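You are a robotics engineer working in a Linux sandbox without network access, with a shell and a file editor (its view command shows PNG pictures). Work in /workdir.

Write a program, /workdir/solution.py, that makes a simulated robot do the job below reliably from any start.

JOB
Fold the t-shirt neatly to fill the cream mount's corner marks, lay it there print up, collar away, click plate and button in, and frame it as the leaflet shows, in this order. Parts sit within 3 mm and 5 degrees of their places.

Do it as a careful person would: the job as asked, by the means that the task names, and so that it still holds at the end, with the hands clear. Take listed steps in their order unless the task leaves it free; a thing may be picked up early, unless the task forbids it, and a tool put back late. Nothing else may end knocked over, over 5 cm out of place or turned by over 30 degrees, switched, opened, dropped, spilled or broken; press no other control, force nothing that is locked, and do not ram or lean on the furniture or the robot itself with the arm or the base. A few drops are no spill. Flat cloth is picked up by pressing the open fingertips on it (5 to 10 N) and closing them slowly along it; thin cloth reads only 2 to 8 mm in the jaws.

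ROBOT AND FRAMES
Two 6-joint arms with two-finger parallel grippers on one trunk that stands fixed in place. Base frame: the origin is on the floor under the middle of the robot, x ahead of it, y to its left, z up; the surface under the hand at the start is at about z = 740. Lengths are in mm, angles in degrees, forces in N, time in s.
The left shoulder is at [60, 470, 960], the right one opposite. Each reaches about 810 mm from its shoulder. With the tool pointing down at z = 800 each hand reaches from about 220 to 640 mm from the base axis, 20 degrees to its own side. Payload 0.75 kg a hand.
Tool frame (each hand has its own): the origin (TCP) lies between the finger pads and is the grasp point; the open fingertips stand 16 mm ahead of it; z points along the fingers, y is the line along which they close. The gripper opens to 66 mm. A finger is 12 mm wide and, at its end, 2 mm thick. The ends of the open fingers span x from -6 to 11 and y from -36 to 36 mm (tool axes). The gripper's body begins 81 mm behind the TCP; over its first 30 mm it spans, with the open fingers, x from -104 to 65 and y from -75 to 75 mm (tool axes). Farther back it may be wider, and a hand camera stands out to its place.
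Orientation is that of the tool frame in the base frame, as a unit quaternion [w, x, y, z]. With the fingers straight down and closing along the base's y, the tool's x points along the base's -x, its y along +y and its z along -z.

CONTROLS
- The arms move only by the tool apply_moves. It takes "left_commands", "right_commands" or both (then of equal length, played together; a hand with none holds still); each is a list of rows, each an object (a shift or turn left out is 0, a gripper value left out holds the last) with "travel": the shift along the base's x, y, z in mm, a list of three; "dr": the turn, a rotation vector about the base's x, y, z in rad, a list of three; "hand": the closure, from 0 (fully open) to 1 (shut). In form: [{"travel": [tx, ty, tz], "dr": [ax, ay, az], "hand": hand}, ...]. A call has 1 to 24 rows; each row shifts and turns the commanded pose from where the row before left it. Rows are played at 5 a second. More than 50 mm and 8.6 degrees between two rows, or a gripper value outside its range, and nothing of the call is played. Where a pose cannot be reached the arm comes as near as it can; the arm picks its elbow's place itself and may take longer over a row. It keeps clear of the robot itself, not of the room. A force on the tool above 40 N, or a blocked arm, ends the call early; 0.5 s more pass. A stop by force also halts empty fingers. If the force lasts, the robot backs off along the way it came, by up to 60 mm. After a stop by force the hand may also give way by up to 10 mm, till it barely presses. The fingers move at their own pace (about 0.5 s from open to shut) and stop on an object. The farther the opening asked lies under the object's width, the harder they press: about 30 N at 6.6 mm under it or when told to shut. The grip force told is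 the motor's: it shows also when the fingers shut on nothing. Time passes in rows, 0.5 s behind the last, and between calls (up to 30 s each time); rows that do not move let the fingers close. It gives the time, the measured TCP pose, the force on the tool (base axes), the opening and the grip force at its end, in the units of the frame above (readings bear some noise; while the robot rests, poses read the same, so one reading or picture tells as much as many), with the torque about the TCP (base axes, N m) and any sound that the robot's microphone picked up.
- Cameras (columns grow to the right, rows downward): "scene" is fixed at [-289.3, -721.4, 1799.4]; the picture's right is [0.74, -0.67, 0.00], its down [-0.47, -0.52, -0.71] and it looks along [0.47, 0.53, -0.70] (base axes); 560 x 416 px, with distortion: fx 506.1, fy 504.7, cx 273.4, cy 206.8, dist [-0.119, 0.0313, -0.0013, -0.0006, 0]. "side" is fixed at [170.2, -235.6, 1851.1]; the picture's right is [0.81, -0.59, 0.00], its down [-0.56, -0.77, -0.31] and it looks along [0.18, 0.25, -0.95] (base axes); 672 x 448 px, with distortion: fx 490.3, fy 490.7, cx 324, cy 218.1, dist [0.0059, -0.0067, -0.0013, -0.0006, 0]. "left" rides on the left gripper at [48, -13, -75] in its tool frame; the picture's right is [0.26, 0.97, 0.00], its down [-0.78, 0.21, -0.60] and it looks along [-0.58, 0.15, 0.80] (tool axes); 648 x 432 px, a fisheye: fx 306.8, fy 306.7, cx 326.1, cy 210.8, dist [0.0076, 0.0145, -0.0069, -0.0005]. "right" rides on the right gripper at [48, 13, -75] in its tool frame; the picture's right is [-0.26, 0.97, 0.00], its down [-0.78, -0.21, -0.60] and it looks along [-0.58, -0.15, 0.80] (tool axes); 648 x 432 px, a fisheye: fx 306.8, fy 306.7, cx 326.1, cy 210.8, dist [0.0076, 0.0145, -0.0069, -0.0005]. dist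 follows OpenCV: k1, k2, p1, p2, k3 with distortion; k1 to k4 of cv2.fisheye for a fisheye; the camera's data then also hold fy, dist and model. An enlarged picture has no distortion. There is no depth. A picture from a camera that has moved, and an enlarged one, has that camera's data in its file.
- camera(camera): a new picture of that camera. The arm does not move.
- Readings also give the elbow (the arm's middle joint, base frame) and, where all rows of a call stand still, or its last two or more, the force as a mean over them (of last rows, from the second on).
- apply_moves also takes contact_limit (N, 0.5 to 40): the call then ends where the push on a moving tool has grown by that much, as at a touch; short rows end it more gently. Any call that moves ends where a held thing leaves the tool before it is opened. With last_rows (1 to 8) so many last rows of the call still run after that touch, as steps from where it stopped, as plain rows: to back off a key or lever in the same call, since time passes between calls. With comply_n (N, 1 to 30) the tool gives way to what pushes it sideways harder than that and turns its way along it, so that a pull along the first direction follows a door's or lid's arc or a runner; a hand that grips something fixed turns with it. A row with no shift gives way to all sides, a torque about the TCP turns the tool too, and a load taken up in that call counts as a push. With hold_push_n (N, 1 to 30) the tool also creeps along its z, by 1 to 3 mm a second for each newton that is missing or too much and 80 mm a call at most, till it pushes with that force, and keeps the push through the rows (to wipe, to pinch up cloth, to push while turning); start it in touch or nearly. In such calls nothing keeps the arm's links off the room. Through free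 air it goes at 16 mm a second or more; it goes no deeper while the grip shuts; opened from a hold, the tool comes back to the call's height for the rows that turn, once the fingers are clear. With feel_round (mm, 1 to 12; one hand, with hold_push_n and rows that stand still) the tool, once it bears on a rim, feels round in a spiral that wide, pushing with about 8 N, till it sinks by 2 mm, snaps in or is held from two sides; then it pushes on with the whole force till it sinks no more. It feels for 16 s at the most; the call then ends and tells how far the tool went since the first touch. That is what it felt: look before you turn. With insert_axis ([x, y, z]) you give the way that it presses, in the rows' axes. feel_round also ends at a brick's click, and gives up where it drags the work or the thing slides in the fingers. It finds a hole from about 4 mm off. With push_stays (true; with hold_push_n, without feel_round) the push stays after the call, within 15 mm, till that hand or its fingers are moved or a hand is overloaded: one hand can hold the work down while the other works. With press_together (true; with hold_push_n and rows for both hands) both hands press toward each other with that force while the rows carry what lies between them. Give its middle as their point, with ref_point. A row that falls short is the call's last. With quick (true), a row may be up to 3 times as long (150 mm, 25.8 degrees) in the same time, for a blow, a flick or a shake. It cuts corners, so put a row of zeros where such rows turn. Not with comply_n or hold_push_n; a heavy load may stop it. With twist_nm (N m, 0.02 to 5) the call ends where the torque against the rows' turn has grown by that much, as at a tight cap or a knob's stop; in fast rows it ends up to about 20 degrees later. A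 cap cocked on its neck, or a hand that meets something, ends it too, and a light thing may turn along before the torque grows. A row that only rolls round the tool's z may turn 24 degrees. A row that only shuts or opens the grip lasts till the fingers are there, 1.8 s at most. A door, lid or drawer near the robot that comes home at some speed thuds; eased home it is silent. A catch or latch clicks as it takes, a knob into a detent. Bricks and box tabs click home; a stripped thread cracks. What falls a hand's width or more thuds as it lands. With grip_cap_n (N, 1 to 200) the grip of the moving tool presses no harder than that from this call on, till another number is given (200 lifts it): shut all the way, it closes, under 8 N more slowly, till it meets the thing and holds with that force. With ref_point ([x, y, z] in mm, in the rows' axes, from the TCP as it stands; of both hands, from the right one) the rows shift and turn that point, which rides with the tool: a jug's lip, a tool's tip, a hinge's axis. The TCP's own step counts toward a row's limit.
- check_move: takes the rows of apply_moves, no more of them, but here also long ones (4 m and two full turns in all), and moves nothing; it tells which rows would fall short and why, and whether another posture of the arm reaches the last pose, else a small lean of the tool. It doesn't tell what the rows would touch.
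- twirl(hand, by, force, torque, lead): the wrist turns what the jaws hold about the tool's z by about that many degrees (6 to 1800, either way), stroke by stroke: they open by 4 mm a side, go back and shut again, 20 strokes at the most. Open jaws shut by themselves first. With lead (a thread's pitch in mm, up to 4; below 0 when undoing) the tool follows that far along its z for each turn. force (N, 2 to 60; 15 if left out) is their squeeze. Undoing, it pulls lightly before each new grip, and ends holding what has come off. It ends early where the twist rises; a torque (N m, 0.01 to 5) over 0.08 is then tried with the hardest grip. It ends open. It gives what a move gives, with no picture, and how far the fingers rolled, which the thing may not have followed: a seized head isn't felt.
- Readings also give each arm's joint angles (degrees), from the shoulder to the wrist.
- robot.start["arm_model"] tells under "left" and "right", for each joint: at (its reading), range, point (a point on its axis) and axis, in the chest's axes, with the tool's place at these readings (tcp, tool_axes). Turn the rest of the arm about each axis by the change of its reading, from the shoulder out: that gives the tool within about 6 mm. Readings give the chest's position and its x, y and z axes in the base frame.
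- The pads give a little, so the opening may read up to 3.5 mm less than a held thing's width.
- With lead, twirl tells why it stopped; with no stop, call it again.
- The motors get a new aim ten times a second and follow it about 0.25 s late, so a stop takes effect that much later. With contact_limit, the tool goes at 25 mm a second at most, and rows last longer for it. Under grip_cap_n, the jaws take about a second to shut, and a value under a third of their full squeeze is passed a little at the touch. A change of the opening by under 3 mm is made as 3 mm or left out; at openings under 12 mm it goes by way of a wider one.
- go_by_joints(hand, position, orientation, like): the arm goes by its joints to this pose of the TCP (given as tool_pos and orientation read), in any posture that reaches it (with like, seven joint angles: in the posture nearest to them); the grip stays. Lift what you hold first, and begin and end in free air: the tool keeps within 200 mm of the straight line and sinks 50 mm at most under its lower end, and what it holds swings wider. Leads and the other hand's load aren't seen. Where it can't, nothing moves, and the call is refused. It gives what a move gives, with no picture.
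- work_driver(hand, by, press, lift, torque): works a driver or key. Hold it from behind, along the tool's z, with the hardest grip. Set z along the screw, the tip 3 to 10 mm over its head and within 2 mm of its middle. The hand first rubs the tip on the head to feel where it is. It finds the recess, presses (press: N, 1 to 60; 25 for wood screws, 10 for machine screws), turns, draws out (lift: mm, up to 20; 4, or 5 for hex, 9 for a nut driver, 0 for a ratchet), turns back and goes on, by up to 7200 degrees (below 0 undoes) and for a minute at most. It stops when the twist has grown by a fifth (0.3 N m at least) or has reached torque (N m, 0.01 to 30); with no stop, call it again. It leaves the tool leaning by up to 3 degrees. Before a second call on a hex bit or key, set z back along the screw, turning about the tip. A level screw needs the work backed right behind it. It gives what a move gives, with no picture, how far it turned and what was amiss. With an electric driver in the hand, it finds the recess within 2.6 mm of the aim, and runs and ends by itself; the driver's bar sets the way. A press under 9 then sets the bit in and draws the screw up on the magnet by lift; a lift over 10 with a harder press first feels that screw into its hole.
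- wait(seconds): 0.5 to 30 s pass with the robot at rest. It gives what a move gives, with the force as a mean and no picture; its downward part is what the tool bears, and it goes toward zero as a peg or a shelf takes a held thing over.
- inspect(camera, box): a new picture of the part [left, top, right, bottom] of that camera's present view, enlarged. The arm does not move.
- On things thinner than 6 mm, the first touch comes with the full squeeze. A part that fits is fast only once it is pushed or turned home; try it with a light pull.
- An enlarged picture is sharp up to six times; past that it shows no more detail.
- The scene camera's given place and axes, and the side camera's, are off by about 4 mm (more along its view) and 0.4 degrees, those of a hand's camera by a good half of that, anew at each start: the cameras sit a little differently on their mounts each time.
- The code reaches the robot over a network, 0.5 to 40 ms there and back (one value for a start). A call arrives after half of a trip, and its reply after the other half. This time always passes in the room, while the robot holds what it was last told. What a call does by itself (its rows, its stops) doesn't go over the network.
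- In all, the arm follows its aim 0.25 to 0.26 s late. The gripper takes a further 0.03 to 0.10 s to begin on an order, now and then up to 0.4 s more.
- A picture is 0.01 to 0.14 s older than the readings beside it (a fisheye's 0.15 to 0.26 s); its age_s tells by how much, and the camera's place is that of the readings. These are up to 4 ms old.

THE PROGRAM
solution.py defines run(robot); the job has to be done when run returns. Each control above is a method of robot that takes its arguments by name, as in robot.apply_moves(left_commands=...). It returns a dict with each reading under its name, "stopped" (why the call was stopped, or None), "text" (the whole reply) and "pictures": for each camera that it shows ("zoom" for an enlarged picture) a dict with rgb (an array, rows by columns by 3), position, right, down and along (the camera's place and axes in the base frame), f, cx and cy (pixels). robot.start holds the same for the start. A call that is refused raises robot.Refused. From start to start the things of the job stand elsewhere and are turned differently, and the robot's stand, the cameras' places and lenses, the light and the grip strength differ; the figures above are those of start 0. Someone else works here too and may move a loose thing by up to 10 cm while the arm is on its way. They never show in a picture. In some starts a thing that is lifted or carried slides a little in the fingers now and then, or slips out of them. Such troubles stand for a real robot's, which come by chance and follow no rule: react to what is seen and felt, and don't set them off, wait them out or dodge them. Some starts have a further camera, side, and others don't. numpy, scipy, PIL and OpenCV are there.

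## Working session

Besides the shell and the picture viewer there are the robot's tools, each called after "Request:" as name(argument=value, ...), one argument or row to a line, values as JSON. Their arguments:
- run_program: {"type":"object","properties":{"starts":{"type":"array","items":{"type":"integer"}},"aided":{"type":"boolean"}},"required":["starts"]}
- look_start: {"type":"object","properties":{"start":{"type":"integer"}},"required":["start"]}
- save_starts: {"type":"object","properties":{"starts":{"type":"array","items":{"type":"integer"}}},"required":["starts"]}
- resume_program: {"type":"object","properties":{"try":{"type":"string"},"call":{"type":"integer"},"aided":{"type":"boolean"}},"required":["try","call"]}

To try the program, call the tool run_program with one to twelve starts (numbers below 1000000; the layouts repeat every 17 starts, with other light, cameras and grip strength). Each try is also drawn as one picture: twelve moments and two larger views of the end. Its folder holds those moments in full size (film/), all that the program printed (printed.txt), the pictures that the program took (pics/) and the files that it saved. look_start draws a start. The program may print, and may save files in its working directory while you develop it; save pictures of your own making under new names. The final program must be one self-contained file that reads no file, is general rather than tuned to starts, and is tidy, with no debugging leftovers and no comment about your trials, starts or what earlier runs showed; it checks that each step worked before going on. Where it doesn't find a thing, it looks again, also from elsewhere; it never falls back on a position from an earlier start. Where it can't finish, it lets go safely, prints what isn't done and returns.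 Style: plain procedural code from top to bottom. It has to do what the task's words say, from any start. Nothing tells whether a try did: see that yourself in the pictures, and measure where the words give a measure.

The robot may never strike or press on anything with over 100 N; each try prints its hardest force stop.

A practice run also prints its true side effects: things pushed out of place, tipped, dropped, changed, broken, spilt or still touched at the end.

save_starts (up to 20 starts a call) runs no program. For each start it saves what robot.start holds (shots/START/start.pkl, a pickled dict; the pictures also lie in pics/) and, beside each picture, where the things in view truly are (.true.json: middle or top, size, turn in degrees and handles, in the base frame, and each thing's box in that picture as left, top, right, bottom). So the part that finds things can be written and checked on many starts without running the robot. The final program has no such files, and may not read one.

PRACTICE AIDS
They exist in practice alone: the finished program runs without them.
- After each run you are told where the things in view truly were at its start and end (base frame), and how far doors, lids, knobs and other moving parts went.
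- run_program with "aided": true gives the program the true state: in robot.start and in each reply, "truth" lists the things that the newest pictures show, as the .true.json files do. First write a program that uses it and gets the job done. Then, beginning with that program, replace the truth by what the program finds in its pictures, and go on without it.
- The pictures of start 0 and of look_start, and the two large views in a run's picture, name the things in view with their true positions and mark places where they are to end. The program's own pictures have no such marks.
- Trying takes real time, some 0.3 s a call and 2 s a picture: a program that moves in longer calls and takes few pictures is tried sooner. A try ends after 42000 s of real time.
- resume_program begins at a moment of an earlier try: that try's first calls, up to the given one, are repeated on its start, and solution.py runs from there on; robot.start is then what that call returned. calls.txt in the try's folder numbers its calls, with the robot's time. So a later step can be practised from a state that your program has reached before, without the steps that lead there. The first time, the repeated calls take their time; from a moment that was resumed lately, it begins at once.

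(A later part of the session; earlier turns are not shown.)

```bash
cd /workdir; cat dev/p_4parts.py dev/p_5frame.py
```

```text
# ---------------------------------------------------------------- plate and button

HOLES = {'plate': [(-119, 20), (-119, -20)], 'button': [(119, 0)]}
PARKING = {'plate': [(-40, -255), (-10, -340)], 'button': [(40, -180), (30, -290)]}
WIDTH = {'plate': 20.0, 'button': 24.0}
SPOT = {'plate': spot_label, 'button': spot_button}
CARRY = PART_TOP + 30
PAD_MIDDLE = 3.5
YAWS = sorted(range(-150, 151, 15), key=abs)


def hold_of(hand, thing):
    """A thing's pose as it rides with the hand."""
    tip, R = pose(hand)
    return SimpleNamespace(top=(thing.top - tip) @ R, R=R.T @ thing.R)


def bring(hold, top, R):
    """Fingertips and attitude that give the held thing this pose."""
    Q = R @ hold.R.T
    return top - Q @ hold.top, Q


def carried(hand, hold):
    tip, R = pose(hand)
    return SimpleNamespace(top=tip + R @ hold.top, R=R @ hold.R)


def handiest(tip, attitudes):
    """The first of some attitudes in which the right hand reaches a point, or the nearest that it can do."""
    return within_reach('right', tip, max(attitudes, key=lambda R: min(spare_reach('right', tip, R), 14)))


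def leaning(yaw, lean):
    return attitude(yaw, lean * heading(yaw))


def seat(name):
    """Where the part's top is when it sits in its holes."""
    return on_mount(*np.mean(HOLES[name], 0), BOARD + PART_HEIGHT)


def parking(name):
    """Where the part's top is when it stands on the table to the right of the mount, clear of the other one."""
    others = [place for other, place in S.seen.items() if other != name]
    return max((on_mount(x, y, PART_TOP) for x, y in PARKING[name]), key=lambda p: min([75] + [norm(p - each) for each in others]))


def look_for(spot):
    """Outline of a part on or round the mount, or None. After the fixed cameras the right hand's looks too."""
    centres = [on_mount(-20, y, PART_TOP) for y in (-180, 200, 500)]
    for camera in fixed_cameras():
        for centre in centres:
            line = spot(view(camera, centre, 220), centre, 220)
            if line is not None:
                return line
    for centre in centres[:2]:
        outward = bearing('right', centre)
        go('right', way(level(centre - 50 * heading(outward), 980), attitude(outward), 66), way())
        line = spot(picture('right'), centre, 220)
        if line is not None:
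            return line
    stand_back('right')
    return None


def close_look(spot, near):
    """An enlarged picture of a part by the right hand's camera and the part's outline in it, or None."""
    c = picture('right')
    line = spot(c, near, 130, 0.6)
    if line is None:
        return None
    near = box_round(line).middle
    c = enlarged('right', c, near, 42)
    line = spot(c, near, 42, 0.25)
    return None if line is None else (c, line)


def sight_part(name, near):
    """Pose of a part that lies under the right hand, or None. Close over the mount, only the button's far rim shows well."""
    seen = close_look(SPOT[name], near)
    if seen is None or name == 'plate':
        return seen and sight_plate(*seen)
    c, line = seen
    far = [heading(angle) for angle in angle_of(seat(name) - c['position']) + np.arange(-90, 91, 6)]
    part = fit_button(c, tangent_planes(c, line, far), seat(name) - PART_HEIGHT / 2 * UP, np.eye(3), vec(20, 20, 2))
    return part if norm((part.top - seat(name))[:2]) < 3.5 and part.cost < 3 else sight_button(c, line)


def sight_held(name, hold):
    """The part's pose in the right hand, measured anew if it shows. The pads square the plate and hide the button's sides."""
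    if name == 'plate':
        across = vec(0, np.sign(hold.R[1, 1]), 0)
        lengthwise = unit(hold.R[:, 0] * (1, 0, 1))
        hold = SimpleNamespace(top=hold.top, R=np.c_[lengthwise, across, np.cross(lengthwise, across)])
    guess = carried('right', hold)
    seen = close_look(SPOT[name], guess.top)
    if seen is None:
        return hold
    c, line = seen
    if name == 'plate':
        part = fit_solid([(c['position'], line[::3])], off_box(LABEL), 0, guess.top, guess.R, np.repeat([5, 0.1], 3), 0.2)
    else:
        ends = [pose('right')[1] @ heading(angle) for angle in np.r_[-40:41:5, 140:221:5]]
        part = fit_button(c, tangent_planes(c, line, ends), middle_of(guess), guess.R, vec(9, 9, 1.5))
    say('held', name, hold.top, hold_of('right', part).top, np.degrees(rotvec(hold_of('right', part).R @ hold.R.T)), true_part(name, part))
    return hold_of('right', part) if norm(part.top - guess.top) < 15 else hold


def sight_from_side(hold):
    """How the button has turned between the right hand's fingers, seen by the left hand's camera too. None if it is lost."""
    place = level(parking('button'), CARRY - 6)
    toward = bearing('left', place)
    stand = shoulder('left') + 540 * heading(toward)
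    if not carry_part('button', place, attitude(toward)):
        return None
    go('left', way(level(stand, 710 + 0.45 * norm((place - stand)[:2])), leaning(toward, 12), 66), way())
    middle, R = middle_of(carried('right', hold)), pose('right')[1]
    views = []
    for hand, span, spreads in (('left', 65, vec(6, 6, 6)), ('right', 40, vec(9, 9, 3))):
        c = picture(hand)
        axes = square_to(c['position'], middle)
        c = enlarged(hand, c, middle, 32, axes)
        m = chart(c, middle, 30, 0.2, axes)
        lines = outlines(m, opened(closed(blue(m.rgb), 5), 15))
        ahead = unit(np.cross(R[:, 1], axes[:, 2]))
        ways = [turn(np.radians(angle) * axes[:, 2]) @ ahead * sign for angle in range(-span, span + 1, 5) for sign in (1, -1)]
        views += [(c, tangent_planes(c, line, ways), spreads) for line in lines[:1]]
    stand_back('left')
    if len(views) < 2:
        return hold
    fits = [[fit_button(c, normals, middle, R @ attitude() @ turn([0, angle, 0]), spreads) for c, normals, spreads in views]
            for angle in np.radians(np.arange(-180, 180, 1.5))]
    side, above = min(fits, key=lambda each: each[0].cost + each[1].cost / 2)
    say('side', round(turned_by(hold)), round(turned_by(hold_of('right', above))), 'cost %.1f %.1f' % (side.cost, above.cost), side.top - above.top, hold_of('right', above).top, round(tilt_of(above)), true_part('button', above))
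    return hold_of('right', above)


def turned_by(hold):
    """How far the hand has to lean forward to hold the button upright."""
    return angle_of(-hold.R[::-2, 2])


def grip_on(name, part):
    """Fingertips and attitude for a grip across the part, deeper on one that has tipped and leaning the way it has to come back."""
    outward, yaw, tilt = bearing('right', part.top), angle_of(np.cross(part.R[:, 1], UP)), tilt_of(part)
    tip = middle_of(part) - (7.5 if 20 < tilt < 140 else 3.5) * UP
    if name == 'plate':
        R = handiest(tip, [attitude(nearest(yaw, outward), -np.clip(tilt - 8, 0, 30) * unit(level(part.R[:, 2], 0)))])
    else:
        lean = max(11 - 0.8 * tilt, -36 if norm(part.top - parking(name)) < 50 else -15)
        turns = [(outward + each, 1) for each in YAWS] if tilt < 20 or tilt > 140 else [(yaw, 1), (yaw + 180, -1)]
        R = handiest(tip, [leaning(each, sign * share * lean) for share in (1, 0.6, 0.3) for each, sign in turns
                           if abs(nearest(each, outward, 360) - outward) < 160])
    return tip - PAD_MIDDLE * R[:, 0], R


def holds_part(name):
    return abs(gap('right') - WIDTH[name] + 1) < 3.5


def hover(tip, R):
    go('right', way(level(aim_of('right'), max(aim_of('right')[2], 820))), way(tip - 70 * R[:, 2], R, 46), way())


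def hover_over(name, line):
    """Brings the right hand over a part's outline, following the part if it is moved. Gives its pose, or None."""
    top, yaw = long_way(line)
    part = SimpleNamespace(top=top, R=about_up(yaw))
    for _ in range(12):
        tip, R = grip_on(name, part)
        hover(tip, R)
        before, part = part, sight_part(name, part.top)
        if part is None:
            return None
        S.seen[name] = part.top
        say('part', name, part.top - S.mount, round(tilt_of(part)), round(angle_of(np.cross(part.R[:, 1], UP))), true_part(name, part))
        may_roll = name == 'button' and 20 < tilt_of(part) < 140
        if norm(part.top - before.top) < (1.6 if may_roll else 20) and np.degrees(norm(rotvec(grip_on(name, part)[1] @ R.T))) < 35:
            break
    return part


def tip_plate_over(middle):
    """If the plate lies on its side under the right hand, one finger pushes it over onto its pegs."""
    for again in (False, True):
        seen = close_look(spot_flank, level(middle, ground_under(middle)[0] + WIDTH['plate']))
        if seen is None:
            return
        middle, yaw = long_way(seen[1])
        R = within_reach('right', middle, attitude(nearest(yaw, bearing('right', middle))))
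        if not again:
            hover(middle, R)
    over = peg_side(seen[0], middle, yaw)
    beside = middle + 12 * over - PAD_MIDDLE * R[:, 0] + 22 * (over @ R[:, 1]) * R[2, 1] * UP
    go('right', way(beside + 15 * UP, opening=50))
    settle('right')
    go('right', way(beside - 10 * UP, speed=60), way(), way(beside + 22 * over, speed=25))


def rake_in(line):
    """Draws a part that lies too far out for a good grip toward the right shoulder, by its farthest end."""
    outward = heading(bearing('right', line.mean(0)))
    end = level(0.8 * line[np.argmax(line @ outward)] + 0.2 * line.mean(0), TABLE + 6)
    R = within_reach('right', end + 14 * outward, attitude(angle_of(outward)))
    hover(end + 20 * UP, R)
    go('right', way(end + 14 * outward + 25 * UP, opening=10), way(end + 14 * outward, speed=50), way(end - 60 * outward, speed=50))


def find_part(name):
    """Brings the right hand over a part that is fit to be taken. Gives its pose, or None if it is not to be seen."""
    for _ in range(8):
        line = look_for(SPOT[name])
        if line is None and name == 'plate':
            line = look_for(spot_flank)
        if line is None:
            break
        if norm((line.mean(0) - shoulder('right'))[:2]) > 672:
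            say('RAKE')
            rake_in(line)
        else:
            part = hover_over(name, line)
            if part:
                return part
            if name == 'plate':
                tip_plate_over(line.mean(0))
        stand_back('right')
    return None


def take_part(name, part):
    """Picks a part up with the right hand. Gives its pose in the hand, or None."""
    tip, R = grip_on(name, part)
    go('right', way(tip - 48 * R[:, 2], R, WIDTH[name] + 13))
    home_in('right', tip - 19 * R[:, 2], R, 1.0)
    go('right', way(aim_of('right') + 19 * R[:, 2], speed=45), way())
    say('down', (tip_of('right') - tip) @ R, tip_of('right')[2].round(1), np.degrees(R[:2, 2]))
    go('right', way(opening=0), way(rows=4))
    hold = hold_of('right', part)
    if holds_part(name):
        go('right', way(aim_of('right') + 12 * UP, speed=40), way(level(aim_of('right'), CARRY), speed=100), way())
    if holds_part(name):
        return sight_from_side(hold) if name == 'button' else sight_held(name, hold)
    say('MISSED', gap('right'))
    go('right', way(opening=45), way(aim_of('right') + 60 * UP))
    return None


def standing(name, hold, place, yaw):
    """Fingertips and attitude that stand the held part at a place, or turn it as far upright as the hand can lean."""
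    if name == 'plate':
        R = within_reach('right', place, about_up(yaw) @ hold.R.T)
    else:
        R = handiest(place, [leaning(bearing('right', place) + each, np.clip(turned_by(hold), -36, 40)) for each in YAWS])
    axis = R @ hold.R[:, 2]
    below = max(WIDTH[name] / 2 * norm(axis[:2]) + PART_HEIGHT / 2 * abs(axis[2]), (PART_HEIGHT / 2 + PEG) * axis[2])
    return place + (below - PART_HEIGHT - PEG) * UP - R @ middle_of(hold), R


def carry_part(name, tip, R):
    """Carries the held part over to a pose, round the shirt or above it. False if it is lost on the way."""
    height = max(CARRY, tip[2]) + 14 * (aim_of('right')[1] > S.mount[1] + 150)
    return go('right', way(level(aim_of('right'), height)), way(level(tip, height), R), way(tip), way()) and holds_part(name)


def leave_part(name):
    go('right', way(opening=WIDTH[name] + 2), way(opening=WIDTH[name] + 11, rows=2), way(),
       way(aim_of('right') + 14 * UP, speed=60), way(aim_of('right') + 48 * UP, speed=120), way(opening=40))


def put_down(name, hold):
    """Stands the held part on the table, to the right of the mount."""
    place = parking(name)
    tip, R = standing(name, hold, place, bearing('right', place) + 180 * (hold.R[0, 0] > 0))
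    if carry_part(name, tip + 15 * UP, R):
        home_in('right', tip + 4 * UP, R, 2)
        go('right', way(aim_of('right') - 6 * UP, speed=15), way(rows=2))
        say('stood', (tip_of('right') - tip), np.degrees(R[:2, 2]))
    leave_part(name)


def park_part(name):
    """Sees to it that a part stands upright, out of the shirt's way. False if it is not to be seen."""
    for _ in range(9):
        part = find_part(name)
        x, y, _ = part.top - S.mount if part else (0, 0, 0)
        clear = part and (tilt_of(part) < 15 or name == 'plate') and (y < -170 or y < -108 and x < -90)
        hold = part and not clear and take_part(name, part)
        if hold:
            put_down(name, hold)
        elif holds_part(name):
            leave_part(name)
        stand_back('right')
        if clear or not part:
            return bool(part)
    raise Stuck('the %s could not be put aside' % name)


def peck(tip, R):
    """Presses the held part lightly down at a place. Gives the height that the fingertips come to."""
    home_in('right', tip + 3.5 * UP, R)
    at = tip_of('right')
    go('right', way(aim_of('right') - 3.5 * UP, speed=18), way(aim_of('right') - 9 * UP, push=2, rows=3), way(push=2))
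    say('try', (at - S.goal)[:2], tip_of('right') - S.goal, S.clicks)
    return tip_of('right')[2]


def well_held(name, hold):
    """Whether the part's pegs point along the fingers and stand out far enough for setting it in."""
    return abs(hold.R[1, 2]) < 0.14 and -14 < turned_by(hold) < 32 and hold.top[2] > -12.5


def set_in(name, hold):
    """Feels the held part's pegs into their holes and leaves it there. False if they did not go in."""
    place = seat(name) + PEG * UP
    for _ in range(2):
        tip, R = standing(name, hold, place, -90)
        hole = max((on_mount(*each) for each in HOLES[name]), key=lambda each: each @ R[:, 0])
        if not carry_part(name, tip + level(hole - place - 41 * R[:, 0], 24 if S.shirt_laid else 10), R):
            return False
        hold, seen = sight_held(name, hold), find_hole(picture('right'), hole)
        say('hole', None if seen is None else (seen - hole)[:2], np.degrees(R[:2, 2]))
        tip, R = standing(name, hold, place if seen is None else place + seen - hole, -90)
        S.goal = tip.copy()
        go('right', way(tip + 20 * UP, R))
        heights = [peck(tip + vec(0, 7, 0), R)]
        for radius, count in ((0, 1), (1.4, 6), (2.7, 12)):
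            for angle in np.arange(count) * 360 / count:
                board = np.median(heights[-3:])
                heights.append(peck(level(tip, board + 0.5) + radius * heading(angle), R))
                if not holds_part(name):
                    return False
                if heights[-1] < board - 2.9:
                    go('right', way(tip_of('right')))
                    leave_part(name)
                    return True
    return False


def sits_in(name):
    """Where the part's top is, if the right hand's camera shows it upright in its holes; else None."""
    place = seat(name)
    part = sight_part(name, place)
    say('placed', name, part and (part.top - place, round(tilt_of(part), 1), round(angle_of(part.R[:, 0]), 1), round(getattr(part, 'cost', 0), 1), true_part(name, part)))
    if part and norm((part.top - place)[:2]) < 3.5 and part.top[2] < place[2] + 4.5 and tilt_of(part) < 14:
        return level(part.top, place[2])
    return None


def press_home(top, clicks):
    """Presses on a part with the shut fingertips, harder each time, till it has clicked."""
    R = S.aim['right'][1]
    tip = top - PAD_MIDDLE * level(R[:, 0], 0)
    for push in (17, 23, 29):
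        go('right', way(tip + 16 * UP, opening=0))
        home_in('right', tip + 6 * UP, R, 1.5)
        go('right', way(aim_of('right') - 6 * UP, speed=30), way(push=push, rows=5), way(push=push, rows=3), way(rows=2))
        say('pressed', push, tip_of('right') - tip, S.clicks - clicks)
        if S.clicks > clicks:
            break
    go('right', way(tip + 20 * UP, speed=100), way(tip + 45 * UP, opening=40), way())


def click_in(name):
    for _ in range(10):
        clicks, part = S.clicks, find_part(name)
        hold = part and take_part(name, part)
        top = sits_in(name) if hold and well_held(name, hold) and set_in(name, hold) else None
        if top is not None:
            press_home(top, clicks)
            if S.clicks > clicks and sits_in(name) is not None:
                return stand_back('right')
        elif hold and holds_part(name):
            put_down(name, hold)
        stand_back('right')
    raise Stuck('the %s did not click in' % name)


# ---------------------------------------------------------------- the frame

def frame_grip(hand, frame):
    """Where and how to grip a long wall, so that the hand faces ahead once that wall is on its own side."""
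    sides = [sign * frame.R[:, 1] for sign in (1, -1)]
    out = min(sides, key=lambda side: abs(norm((frame.top + FRAME[1] * side - shoulder(hand))[:2]) - 400) - 300 * SIDE[hand] * side[1])
    return frame.top + (FRAME[1] - FRAME_WALL / 2) * out - 22 * UP, attitude(angle_of(out) - 90 * SIDE[hand]), out


def holds_frame(hand):
    return abs(gap(hand) - FRAME_WALL) < 4


def take_frame(hand, frame):
    """Grips the frame by a long wall. Gives its pose in the hand, its second axis toward that wall; or None."""
    tip, R, out = frame_grip(hand, frame)
    go(hand, way(level(aim_of(hand), max(aim_of(hand)[2], 870))), way(tip + 70 * UP, R, 44))
    frame = find_frame(frame)
    if norm(frame_grip(hand, frame)[0] - tip) > 8:
        return None
    go(hand, way(tip + 35 * UP, opening=30 if norm((tip - S.mount)[:2]) < 160 else 44))
    settle(hand, within=2.5, degrees=1.5)
    if not (go(hand, way(tip, speed=100), way(), way(opening=0, rows=3), way()) and holds_frame(hand)):
        return None
    frame = lying_frame(fixed_cameras()[0], frame) or frame
    say('frame', hand, frame.top, round(angle_of(frame.R[:, 0]), 1), round(tilt_of(frame), 1))
    if frame.R[:, 1] @ out < 0:
        frame.R = frame.R @ about_up(180)
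    return hold_of(hand, frame)


def square_for(hand):
    """The frame's axes with its long walls along x and the held one on the hand's own side."""
    return about_up(90 - 90 * SIDE[hand])


def carry_frame(hand, hold, middle, lift):
    """Carries the held frame to above a place and turns it square. False if that went wrong."""
    now = carried(hand, hold)
    first = angle_of(now.R[:, 0])
    last = nearest(angle_of(square_for(hand)[:, 0]), first, 360)
    ways = [way(*bring(hold, level(now.top, FRAME_TOP + lift), about_up(first)), speed=120)]
    for s in np.linspace(0, 1, 3 + int(abs(last - first) / 12))[1:]:
        top = level(now.top + s * (2 - s) * (middle - now.top), FRAME_TOP + lift)
        ways.append(way(*bring(hold, top, about_up(first + s * s * (last - first))), speed=150))
    return go(hand, *ways, way()) and holds_frame(hand)


def leave_frame(hand):
    go(hand, way(), way(opening=max(S.opening[hand], 26), rows=2), way(), way(aim_of(hand) + 30 * UP, speed=80))
    stand_back(hand)


def shift_frame(frame, middle):
    """Moves the frame to another place on the table with the left hand."""
    hold = take_frame('left', frame)
    if hold:
        carry_frame('left', hold, middle, 22)
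        now = carried('left', hold)
        if holds_frame('left'):
            tip, R = bring(hold, level(now.top, FRAME_TOP), about_up(angle_of(now.R[:, 0])))
            go('left', way(tip + 10 * UP, R, speed=150), way(tip - 2 * UP, speed=50))
    leave_frame('left')


def frame_beyond(y):
    """Sees to it that the frame lies to the left of a line, as far as the table has room."""
    for _ in range(5):
        frame = find_frame()
        if frame.top[1] - abs(frame.R[1, :2]) @ FRAME > min(y, S.mount[1] + 595):
            return
        shift_frame(frame, vec(S.mount[0] - 30, min(y + 155, S.mount[1] + 715), 0))
    raise Stuck('the frame could not be moved out of the way')


def lower_frame(hold):
    """Lines the held frame up with the mount by sight and lets it down round it, feeling about if it catches."""
    def at(lift, shift=0 * UP, **options):
        return way(*bring(hold, on_mount(0, 0, FRAME_TOP + lift) + shift, square_for('right')), **options)

    for lift in (50, 30, 16):
        go('right', at(lift, speed=80))
        settle('right', within=1, degrees=0.4)
        if not holds_frame('right'):
            return
        seen = sight_frame(fixed_cameras(), carried('right', hold), HELD)
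        say('air', lift, seen and (seen.top - S.mount, seen.top - carried('right', hold).top, np.degrees(rotvec(seen.R @ square_for('right').T))))
        hold = hold_of('right', seen) if seen else hold
    go('right', at(14, speed=80))
    settle('right', within=0.7, degrees=0.3, rounds=5)
    go('right', at(-2, speed=30), way())
    for radius in (2.5, 5):
        say('down', carried('right', hold).top - S.mount, np.degrees(rotvec(carried('right', hold).R @ square_for('right').T)))
        if carried('right', hold).top[2] < FRAME_TOP + 3.5:
            break
        go('right', *[at(1, radius * heading(angle), rows=2) for angle in range(0, 361, 45)], at(-2, rows=2), way())


def frame_sits(frame):
    say('sits', frame.top - S.mount, round(tilt_of(frame), 1), round(nearest(angle_of(frame.R[:, 0]), 0), 1))
    return norm((frame.top - S.mount)[:2]) < 4.5 and frame.top[2] < FRAME_TOP + 3.2 and abs(nearest(angle_of(frame.R[:, 0]), 0)) < 3


def set_frame():
    """Sets the frame round the mount; the left hand brings it within the right one's reach first."""
    relay, near = vec(min(S.mount[0] - 10, 490), max(S.mount[1] + 235, 0), 0), None
    for _ in range(9):
        frame = find_frame(near)
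        if frame_sits(frame):
            return
        near = None
        if norm((frame_grip('right', frame)[0] - shoulder('right'))[:2]) > 600:
            shift_frame(frame, relay)
            continue
        hold = take_frame('right', frame)
        if hold and carry_frame('right', hold, S.mount, 68):
            lower_frame(hold)
            near = SimpleNamespace(top=on_mount(0, 0, FRAME_TOP), R=np.eye(3))
        leave_frame('right')
    raise Stuck('the frame does not sit round the mount')
```

```bash
cd /workdir; cat dev/p_6shirt.py dev/p_7fold.py dev/p_8run.py
```

```text
# ---------------------------------------------------------------- seeing the shirt

def cloth(m):
    """Mask of the shirt on a chart; in sunlight parts of its yellow are bleached."""
    off = m.points - S.mount
    beside_mount = (abs(off[..., :2]) > MOUNT + 20).any(-1) & (off[..., 0] < 180)
    bleached = (m.rgb[..., 0] >= 250) & (m.rgb[..., 1] >= 235) & (beside_mount | (m.rgb[..., 1] >= 245) & (m.rgb[..., 2] < 190))
    mask = opened(closed(yellow(m.rgb) | bleached, 3), 7 / m.step)
    patches = cv2.connectedComponents(mask.astype(np.uint8))[1]
    return mask & (np.bincount(patches.ravel(), opened(yellow(m.rgb), 3).ravel()) * m.step ** 2 > 700)[patches]


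def find_shirt(centre, half=240, step=1.0):
    """The shirt's outline and area. Where an arm hides it from the overhead camera, the other camera fills in."""
    for _ in range(2):
        mask, hidden = False, True
        for name in fixed_cameras():
            m = chart(view(name, centre, np.max(half)), centre, half, step)
            mask = mask | hidden & cloth(m)
            hidden = opened(~mask & ~green(m.rgb) & (m.rgb.max(-1) < 125), 25 / step)
            if not (hidden & (cv2.dilate(mask.astype(np.uint8), disc(12 / step)) > 0)).any() and mask.any():
                break
        lines = [line for line in outlines(m, closed(mask, 5 / step)) if area(line) > 8000]
        if lines:
            return SimpleNamespace(line=lines[0], area=area(lines[0]))
        stand_back(*HANDS)
        half = np.max(half) + 150
    raise Stuck('the shirt was not found')


def along(polygon, step=3.0):
    """Points along a closed, level polygon."""
    polygon = np.c_[polygon, np.zeros(len(polygon))]
    return np.vstack([np.linspace(a, b, int(norm(b - a) / step) + 1, endpoint=False) for a, b in zip(polygon, np.roll(polygon, -1, 0))])


def fit_shape(line, model, guesses):
    """Origin and axes at which a model's points fit an outline best, and how far they lie off it."""
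    tree, fits = cKDTree(line), []
    for origin, R in guesses:
        for _ in range(30):
            misses, index = tree.query(origin + model @ R.T)
            weights = 1 / (1 + (misses / 8) ** 2)
            a, b = np.average(model, 0, weights), np.average(line[index], 0, weights)
            H = (line[index] - b).T @ ((model - a) * weights[:, None])
            R = about_up(angle_of((H[0, 0] + H[1, 1], H[1, 0] - H[0, 1])))
            origin = b - R @ a
        fits.append(SimpleNamespace(origin=origin, R=R, misses=misses))
    return min(fits, key=lambda fit: np.minimum(fit.misses, 25).mean())


def centred(line, model, yaws):
    return [(line.mean(0) - about_up(yaw) @ model.mean(0), about_up(yaw)) for yaw in yaws]


def farthest(line, near, direction, within=30):
    """The outline's tip in a direction, among its points near a place."""
    distance = np.linalg.norm((line - near)[:, :2], axis=1)
    points = line[distance < max(within, distance.min() + 5)]
    reach = points @ unit(direction)
    return points[reach > reach.max() - 1.5].mean(0)


HEAP = along(vec([0, 2], [-24, -36], [-22, -59], [55, -148], [96, -156], [127, -151], [171, -107], [180, -60], [171, 1],
                 [134, -1], [62, -13], [36, -24]))
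FOLD = 69.0
FLAT = along(mirrored(vec([0, 126], [198, 130], [200, 156], [260, 156], [290, 140], [345, 42], [332, 18])))


def find_heap():
    """The heap's pose, the hem corner that sticks out of it and its sleeve tip."""
    S.watched = find_shirt(on_mount(-20, 300, TABLE + 5), (200, 320), 2.0).line.mean(0)
    stand_back(*HANDS)
    line = find_shirt(S.watched, 170).line
    heap = fit_shape(line, HEAP, centred(line, HEAP, range(0, 360, 20)))
    heap.line, heap.yaw = line, angle_of(heap.R[:, 0])
    heap.corner = level(farthest(line, heap.origin, heap.R @ heading(130)))
    heap.sleeve = level(farthest(line, on_shirt(heap, 180, 0), heap.R @ heading(50), 45))
    say('heap', heap.origin, round(heap.yaw, 1), (heap.corner - heap.origin) @ heap.R, (heap.sleeve - heap.origin) @ heap.R, np.percentile(heap.misses, [50, 90]))
    return heap


def has_moved(heap):
    """Whether cloth shows well outside the outline that the heap had."""
    m = chart(view(fixed_cameras()[0], heap.line.mean(0), 220), heap.line.mean(0), 220, 2.0)
    before = heap.line[:, :2].astype(np.float32)
    line = np.vstack([heap.line] + [each for each in outlines(m, cloth(m)) if area(each) > 3000])
    outside = [cv2.pointPolygonTest(before, (float(x), float(y)), True) < -10 for x, y, _ in line[::3]]
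    say('moved', sum(outside))
    return sum(outside) > 8


def on_shirt(shirt, s, d, z=TABLE):
    return level(shirt.origin + shirt.R @ vec(s, d, 0), z)


def side_edge(shirt, s, side):
    """How far from the middle line the shirt's edge lies on one side, this far from the hem."""
    local = (shirt.line - shirt.origin) @ shirt.R
    off = abs(local[:, 0] - s)
    return (side * local[off < off.min() + 6, 1]).max()


def fold_zone():
    return vec(S.edge + 170, S.lane, TABLE + 5)


def find_laid():
    """The shirt as it lies spread out, face down."""
    shirt = find_shirt(fold_zone())
    vars(shirt).update(vars(fit_shape(shirt.line, FLAT, centred(shirt.line, FLAT, (-20, 0, 20)))))
    say('flat', shirt.origin, round(angle_of(shirt.R[:, 0]), 1), round(shirt.area), np.percentile(shirt.misses, [50, 90, 100]), edges(shirt))
    return shirt


def follow(shirt, folded):
    """Measures the shirt anew after the sides of these hands have been folded in."""
    right, left = (FOLD if h in folded else np.inf for h in HANDS[::-1])
    shirt.line = find_shirt(fold_zone()).line
    vars(shirt).update(vars(fit_shape(shirt.line, np.clip(FLAT, (-np.inf, -right, 0), (np.inf, left, 0)), [(shirt.origin, shirt.R)])))
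    say('edges', shirt.origin, round(angle_of(shirt.R[:, 0]), 1), edges(shirt))


def widest(shirt, side, first, last):
    """Where on a stretch of one side the edge stands out farthest: how far from the hem and from the middle line."""
    local = (shirt.line - shirt.origin) @ shirt.R
    s, d = local[(local[:, 0] > first) & (local[:, 0] < last), :2].T * vec([1], [side])
    return s[d > d.max() - 4].mean(), d.max()


def hem_corner(shirt, side):
    """How far from the hem and from the middle line the hem's corner on one side lies."""
    s, d, _ = (farthest(shirt.line, on_shirt(shirt, 0, side * 126), shirt.R @ vec(-1, side, 0), 45) - shirt.origin) @ shirt.R
    return s, side * d


def find_packet(centre, toward):
    shirt = find_shirt(centre, 170)
    packet = box_round(shirt.line, toward)
    say('packet', packet.middle - centre, 'yaw %.1f size %.0f %.0f fill %.2f' % (packet.yaw, packet.length, packet.width, shirt.area / packet.length / packet.width))
    return packet


# ---------------------------------------------------------------- handling cloth

TRAIL, BEND = 100.0, 70.0


def level_grip(hand, point, yaw):
    """An attitude near this yaw that reaches a point with both fingertips level."""
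    outward = bearing(hand, point)
    for share in np.linspace(0, 1, 7):
        turned = yaw + share * (nearest(outward, yaw) - yaw)
        for lean in range(0, 46 if share == 1 else 21, 2):
            R = attitude(turned, lean * heading(nearest(turned, outward)))
            if spare_reach(hand, point, R) > 12:
                return R
    return R


def holds_cloth(*hands, least=0.8):
    return all(least < gap(h) < 20 for h in hands)


def touching(point, R, opening):
    """Where the fingertips' middle is when their lowest corner rests on a point."""
    rise = max(3 * R[2, 0], -8.7 * R[2, 0]) + opening / 2 * abs(R[2, 1])
    return point + rise * UP - level(R[:, 0], 0) * (3 - 12 * np.clip(R[2, 0], -0.33, 0.33))


def pinch(spots, opening, thickness=3, push=7):
    """Pinches up cloth. spots gives by hand a point on the surface under it, an attitude and the way into the cloth."""
    for attempt in range(3):
        def tips(width, rise, **options):
            return {h: way(touching(point + 4 * attempt * inward, R, width) + rise * UP, R, width, **options)
                    for h, (point, R, inward) in spots.items()}

        move([tips(opening, 30 if attempt else 90), tips(opening, thickness + 12)])
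        settle(*spots, within=2.5, degrees=1.5, rounds=2)
        move([tips(opening, thickness / 2, rows=2), tips(opening, thickness / 2, push=push - 1, rows=2),
              tips(0, thickness / 3, push=push, rows=4), tips(0, thickness / 3, push=push - 1, rows=2)])
        say('pinch', [(h, aim_of(h), tip_of(h) - aim_of(h), round(force(h)[2]), gap(h)) for h in spots])
        move([{h: way(tip_of(h) + 16 * UP + 10 * inward, rows=2) for h, (_, _, inward) in spots.items()}])
        spots = {h: spot for h, spot in spots.items() if not holds_cloth(h, least=min(thickness / 4, 1.8))}
        if not spots:
            return True
        push += 2
    return False


def release(*hands, opening=30, away=None):
    """Opens the fingers and draws them out of the cloth."""
    away = away or {h: 0 * UP for h in hands}
    move([{h: way() for h in hands}, {h: way(opening=opening) for h in hands},
          {h: way(aim_of(h) + away[h] - 30 * S.aim[h][1][:, 2], speed=100) for h in hands}])


def swing(ends, heights, n, speed):
    """Carries what the hands hold over to their end poses in pointed arcs, which do not drag the cloth. False if it slips."""
    legs = [{h: way(S.aim[h][0] + s * (tip - S.aim[h][0]) + (1 - abs(2 * s - 1)) * heights[h] * UP,
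                    turn(s * rotvec(R @ S.aim[h][1].T)) @ S.aim[h][1], speed=speed) for h, (tip, R) in ends.items()}
            for s in (1 - np.cos(np.linspace(0, np.pi, n + 1)[1:])) / 2]
    return move(legs) and holds_cloth(*ends)


def draw_heap(heap):
    """Drags the heap by its sleeve tip, off what lies under it and till the left hand can reach its hem corner."""
    shift = next((shift for shift in np.arange(60, 400, 10)[:, None] * heading(100)
                  if norm((heap.corner + shift - shoulder('left'))[:2]) < 640), 150 * heading(130))
    point = heap.sleeve + heap.R @ vec(-10, -14, 0)
    end = level(point + shift + 40 * unit(shift), TABLE + 14)
    frame_beyond(end[1] + 25)
    hand = min(HANDS, key=lambda h: max(norm((each - shoulder(h))[:2]) for each in (point, end)))
    if pinch({hand: (point, level_grip(hand, point, nearest(heap.yaw + 45, bearing(hand, point))), heading(heap.yaw - 130))}, 26):
        go(hand, way(end, speed=150))
    release(hand)
    stand_back(hand)


def scooping(point, inward):
    """An attitude of the right hand with its outer finger well below the inner one, so that it gets under an edge."""
    leant = [within_reach('right', point, attitude(angle_of(inward) - 90, side * inward)) for side in range(30, -1, -5)]
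    R = next((each for each in leant if spare_reach('right', point, each) > 8 and each[2, 2] < -0.64), leant[-1])
    return next((each for each in (R @ about_up(spin) for spin in range(40)) if each[2, 1] > 0.45), R @ about_up(40))


def take_hem(heap):
    """Takes the hem corner that sticks out of the heap in the left hand, and the one on its top in the right."""
    corner = heap.corner + heap.R @ vec(10, -9, 0)
    R = level_grip('left', corner, heap.yaw - 65)
    go('left', way(corner + 90 * UP, R, 36))
    if has_moved(heap) or not pinch({'left': (corner, R, heading(heap.yaw - 50))}, 36):
        return False
    go('left', way(corner + 25 * UP + 15 * heading(heap.yaw + 117), attitude(heap.yaw - 60, 38 * heading(heap.yaw - 62))))
    inward = heading(heap.yaw + 73)
    depth = 0
    for _ in range(3):
        start, end = (on_shirt(heap, 70.5, -140, 766 - 4.5 * depth) + (inset + 3 * depth) * inward for inset in (8, 14))
        R = scooping(end, inward)
        go('right', way(start + 70 * UP - 20 * inward, R, 38 + 3 * depth), way(start + 35 * UP))
        settle('right', within=2, degrees=2, rounds=2)
        go('right', way(start, speed=80), way(end), way(opening=0, rows=3), way(rows=2))
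        say('scoop', depth, tip_of('right') - aim_of('right'), gap('right'))
        if gap('right') > 3.7:
            go('right', way(opening=30, rows=2), way(start - 15 * inward + 10 * UP, speed=80))
            depth -= 0.8
        elif go('right', way(end + 50 * UP)) and holds_cloth('right'):
            say('hem', gap('left'), gap('right'))
            return holds_cloth('left')
        else:
            depth += 1
    return False


def lay_out():
    """Lifts the shirt by its hem corners and lays it toward the robot, so that it lies face down, collar away."""
    def both(x, z, width=122, lean=20, speed=240):
        return [way(vec(S.edge + x, S.lane + SIDE[h] * width, z), attitude(0, (lean, -SIDE[h] * lean)), speed=speed) for h in HANDS]

    return go_both(both(147, 950, 90), both(177, 1130), both(292, 1100), both(302, 1070), both(217, 950, lean=12),
                   both(127, 840, lean=4), both(27, 765, lean=0), both(12, 752, lean=0, speed=60))


def spread_shirt():
    """Gives the shirt as it lies flat, face down and collar away, with nothing else in its way."""
    for _ in range(3):
        if take_hem(clear_way()):
            break
        release(*HANDS)
        stand_back(*HANDS)
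    else:
        raise Stuck('the hem could not be taken')
    say('caught', caught())
    S.watched = fold_zone()
    lay_out()
    release(*HANDS, opening=24)
    stand_back(*HANDS)
    shirt = find_laid()
    if np.percentile(shirt.misses, 90) > 15:
        raise Stuck('the shirt does not lie flat')
    return shirt


def fold_in(shirt, side, grips, crease):
    """Folds one side of the shirt in. grips tells by hand how far from the hem and from the middle it is taken."""
    yaw, inward = angle_of(shirt.R[:, 0]), -side * shirt.R[:, 1]
    spots, ends, heights = {}, {}, {}
    for h, (s, d) in grips.items():
        point = on_shirt(shirt, s, side * d)
        R = level_grip(h, point, yaw - side * 15 * (s > 100))
        spots[h], heights[h] = (point, R, inward), 0.85 * (d - crease)
        ends[h] = (on_shirt(shirt, s + 4 * (s > 100), side * (2 * crease - d), TABLE + 18), R)
    pinch(spots, 24)
    if any(holds_cloth(h) for h in grips):
        swing({h: end for h, end in ends.items() if holds_cloth(h)}, heights, 6, 140)
    release(*grips, opening=22, away={h: 6 * inward for h in grips})
    stand_back(*grips)


def fold_sides(shirt):
    """Folds each side in, the nearer hand at the sleeve and the other near the hem, as near as the robot's body lets it."""
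    for near, far, folded in (('left', 'right', ['left']), ('right', 'left', HANDS)):
        side = SIDE[near]
        sleeve = min(widest(shirt, side, 212, 270)[0], 235)
        s, d = hem_corner(shirt, side)
        hem = max(s + 14, 286 - on_shirt(shirt, 0, side * d)[0])
        fold_in(shirt, side, {h: (s, side_edge(shirt, s, side) - 11) for h, s in ((near, sleeve), (far, hem))}, FOLD + 7.5)
        follow(shirt, folded)


def mend_sides(shirt):
    """Folds in what still sticks out at the sides."""
    for h in 2 * HANDS:
        s, d = widest(shirt, SIDE[h], 8, 310)
        if d > FOLD + 18:
            say('MEND', h, round(s), round(d))
            fold_in(shirt, SIDE[h], {h: (max(s, 18), d - 9)}, min(FOLD + 5, d - 25))
            follow(shirt, HANDS)


def fold_in_half(shirt):
    """Folds the collar end over onto the hem, a shoulder in each hand. If one slips, the other lays it back."""
    lengths = (shirt.line - shirt.origin) @ shirt.R[:, 0]
    hem, collar = np.percentile(lengths, 3), lengths.max()
    s = collar - 36
    askew = np.diff([side_edge(shirt, each, 1) - side_edge(shirt, each, -1) for each in (s, hem + 25)])[0] / 2
    spots, ends = {}, {}
    for h in HANDS:
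        d = SIDE[h] * (side_edge(shirt, s, SIDE[h]) - 9)
        point = on_shirt(shirt, s, d)
        outward = bearing(h, point)
        spots[h] = (point, within_reach(h, point - 15 * UP, attitude(outward, 22 * heading(outward))), -shirt.R @ unit(vec(1, SIDE[h], 0)))
        ends[h] = (on_shirt(shirt, hem + 28, d + askew, TABLE + 22), attitude(-SIDE[h] * 100, (0, -SIDE[h] * 29)))
    say('half', round(hem), round(collar), round(askew))
    if pinch(spots, 26, 8) and not swing(ends, dict.fromkeys(HANDS, 125), 10, 180):
        say('SLIPPED')
        height = 0.4 * norm((aim_of('left') - spots['left'][0])[:2]) - (aim_of('left')[2] - TABLE) / 2
        swing({h: (point + 14 * UP + 8 * shirt.R[:, 0], R) for h, (point, R, _) in spots.items()}, dict.fromkeys(HANDS, max(height, 0)), 10, 180)
    release(*HANDS, opening=26, away={h: shirt.R @ vec(-6, 4 * SIDE[h], 0) for h in HANDS})
    stand_back(*HANDS)


def fold_shirt():
    shirt = spread_shirt()
    fold_sides(shirt)
    for _ in range(3):
        mend_sides(shirt)
        fold_in_half(shirt)
        packet = find_packet(on_shirt(shirt, 85, 0, TABLE + 9), 0)
        if packet.length < 2 * MARKS[0] + 30:
            return packet
        follow(shirt, HANDS)
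    raise Stuck('the shirt could not be folded in half')


def tow_route(axle, goal):
    """Places and headings of a hand that leads the packet, which trails it like a cart, round two bends till it faces the robot."""
    far = goal[0] + BEND
    first = min(axle[1] - goal[1] - BEND, far - axle[0])
    return [(vec(far - radius, y, TABLE + 28) + radius * heading(angle + 90) + TRAIL * heading(angle), angle)
            for radius, y, start in ((first, axle[1] - first, 0), (BEND, goal[1] + BEND, -90)) for angle in np.linspace(start, start - 90, 13)]


def tow_to_mount(packet):
    """Draws the packet by its fold onto the mount, with half a turn. Where it slips, it is taken again."""
    lead = packet.length / 2 - 8
    route = tow_route(packet.middle + vec(lead - TRAIL, 0, 0), on_mount(TRAIL + 8 - lead, -4))
    for _ in range(4):
        ahead = heading(packet.yaw)
        point = level(packet.middle + (packet.length / 2 - 8) * ahead)
        point[2] = ground_under(point)[0]
        there = (pinch({'right': (point, level_grip('right', point, packet.yaw + 90), ahead * -0.5)}, 32, 12)
                 and go('right', *[way(place, attitude(angle + 88), speed=140) for place, angle in route],
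                        way(on_mount(-lead, 0, BOARD + 15), attitude(-90), speed=60)) and holds_cloth('right'))
        at = tip_of('right')
        release('right', opening=18, away={'right': vec(-4, 0, 0)})
        stand_back('right')
        if there or norm((at - on_mount(-lead, 0))[:2]) < 25:
            return
        say('SLIPPED')
        route = route[np.argmin([norm(place - at) for place, _ in route]):]
        packet = find_packet(level(at - lead * heading(route[0][1]), TABLE + 9), route[0][1])
    raise Stuck('the shirt did not get to the mount')


def nudge(packet, gain):
    """Slides the packet to the middle of the marks and turns it square, under the spread fingertips.

    Its layers give, so the hand goes farther by a gain.
    """
    start = level(packet.middle, BOARD + 11)
    end, R, push = start + gain * level(S.mount - start, 0), level_grip('right', start, 0), 2 + 3 * gain
    go('right', way(start + 70 * UP, R, 66), way(start + 25 * UP))
    settle('right', within=2)
    go('right', way(start, speed=60), way(push=push, rows=2),
       way(end, about_up(-gain * packet.yaw) @ R, push=push, speed=50, rows=5), way(push=push, rows=2))
    say('nudged', tip_of('right') - aim_of('right'))
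    go('right', way(end + 50 * UP, speed=100))
    stand_back('right')


def square_up(within):
    """Sees to it that the packet lies in the corner marks, within so many mm and half as many degrees if it can."""
    gain, before = 1.1, np.inf
    for attempt in range(6):
        packet = find_packet(on_mount(0, 0, BOARD + 9), 0)
        say('laid', laid())
        off = max(norm((packet.middle - S.mount)[:2]), 2 * abs(packet.yaw))
        if off < max(within, 3 * attempt + 1):
            return
        gain, before = gain + 0.6 * (off > 0.7 * before), off
        nudge(packet, gain)
    raise Stuck('the shirt does not lie in the corner marks')


def lay_on_mount(packet):
    S.watched = S.mount
    tow_to_mount(packet)
    S.shirt_laid = True
    square_up(6)


def clear_way():
    """Moves frame, plate and button from where the shirt is to be folded. Gives the heap, ready to be taken.

    A part that does not show may lie under the heap, which is then drawn aside.
    """
    S.edge, S.lane = max(S.mount[0] - 225, 270), np.clip(0, S.mount[1] + 240, S.mount[1] + 420)
    for _ in range(4):
        frame_beyond(S.lane + 175)
        parked, heap = all([park_part(name) for name in HOLES]), find_heap()
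        if parked and norm((heap.corner - shoulder('left'))[:2]) < 665:
            return heap
        if heap.sleeve[1] < S.mount[1] + 520:
            draw_heap(heap)
    raise Stuck('the shirt is out of reach' if parked else 'plate or button was not found')


# ---------------------------------------------------------------- the job

def let_go():
    """Sets down whatever the hands still hold and takes them out of the way."""
    for h in HANDS:
        if S.opening[h] == 0 and gap(h) > 0.8:
            go(h, way(level(aim_of(h), TABLE + 10), speed=100), contact_limit=8)
        go(h, way(opening=max(gap(h) + 12, 30), rows=3))
    stand_back(*HANDS)


def run(given):
    begin(given)
    to_do = ['fold the shirt', 'lay it on the mount', 'click the plate in', 'click the button in', 'set the frame']
    try:
        calibrate()
        packet = fold_shirt()
        to_do.pop(0)
        lay_on_mount(packet)
        to_do.pop(0)
        for name in ('plate', 'button'):
            click_in(name)
            to_do.pop(0)
        square_up(16)
        set_frame()
        print('Done.')
    except (Stuck, robot.Refused) as trouble:
        print('Not done: %s (%s).' % (', '.join(to_do), trouble))
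        let_go()
```

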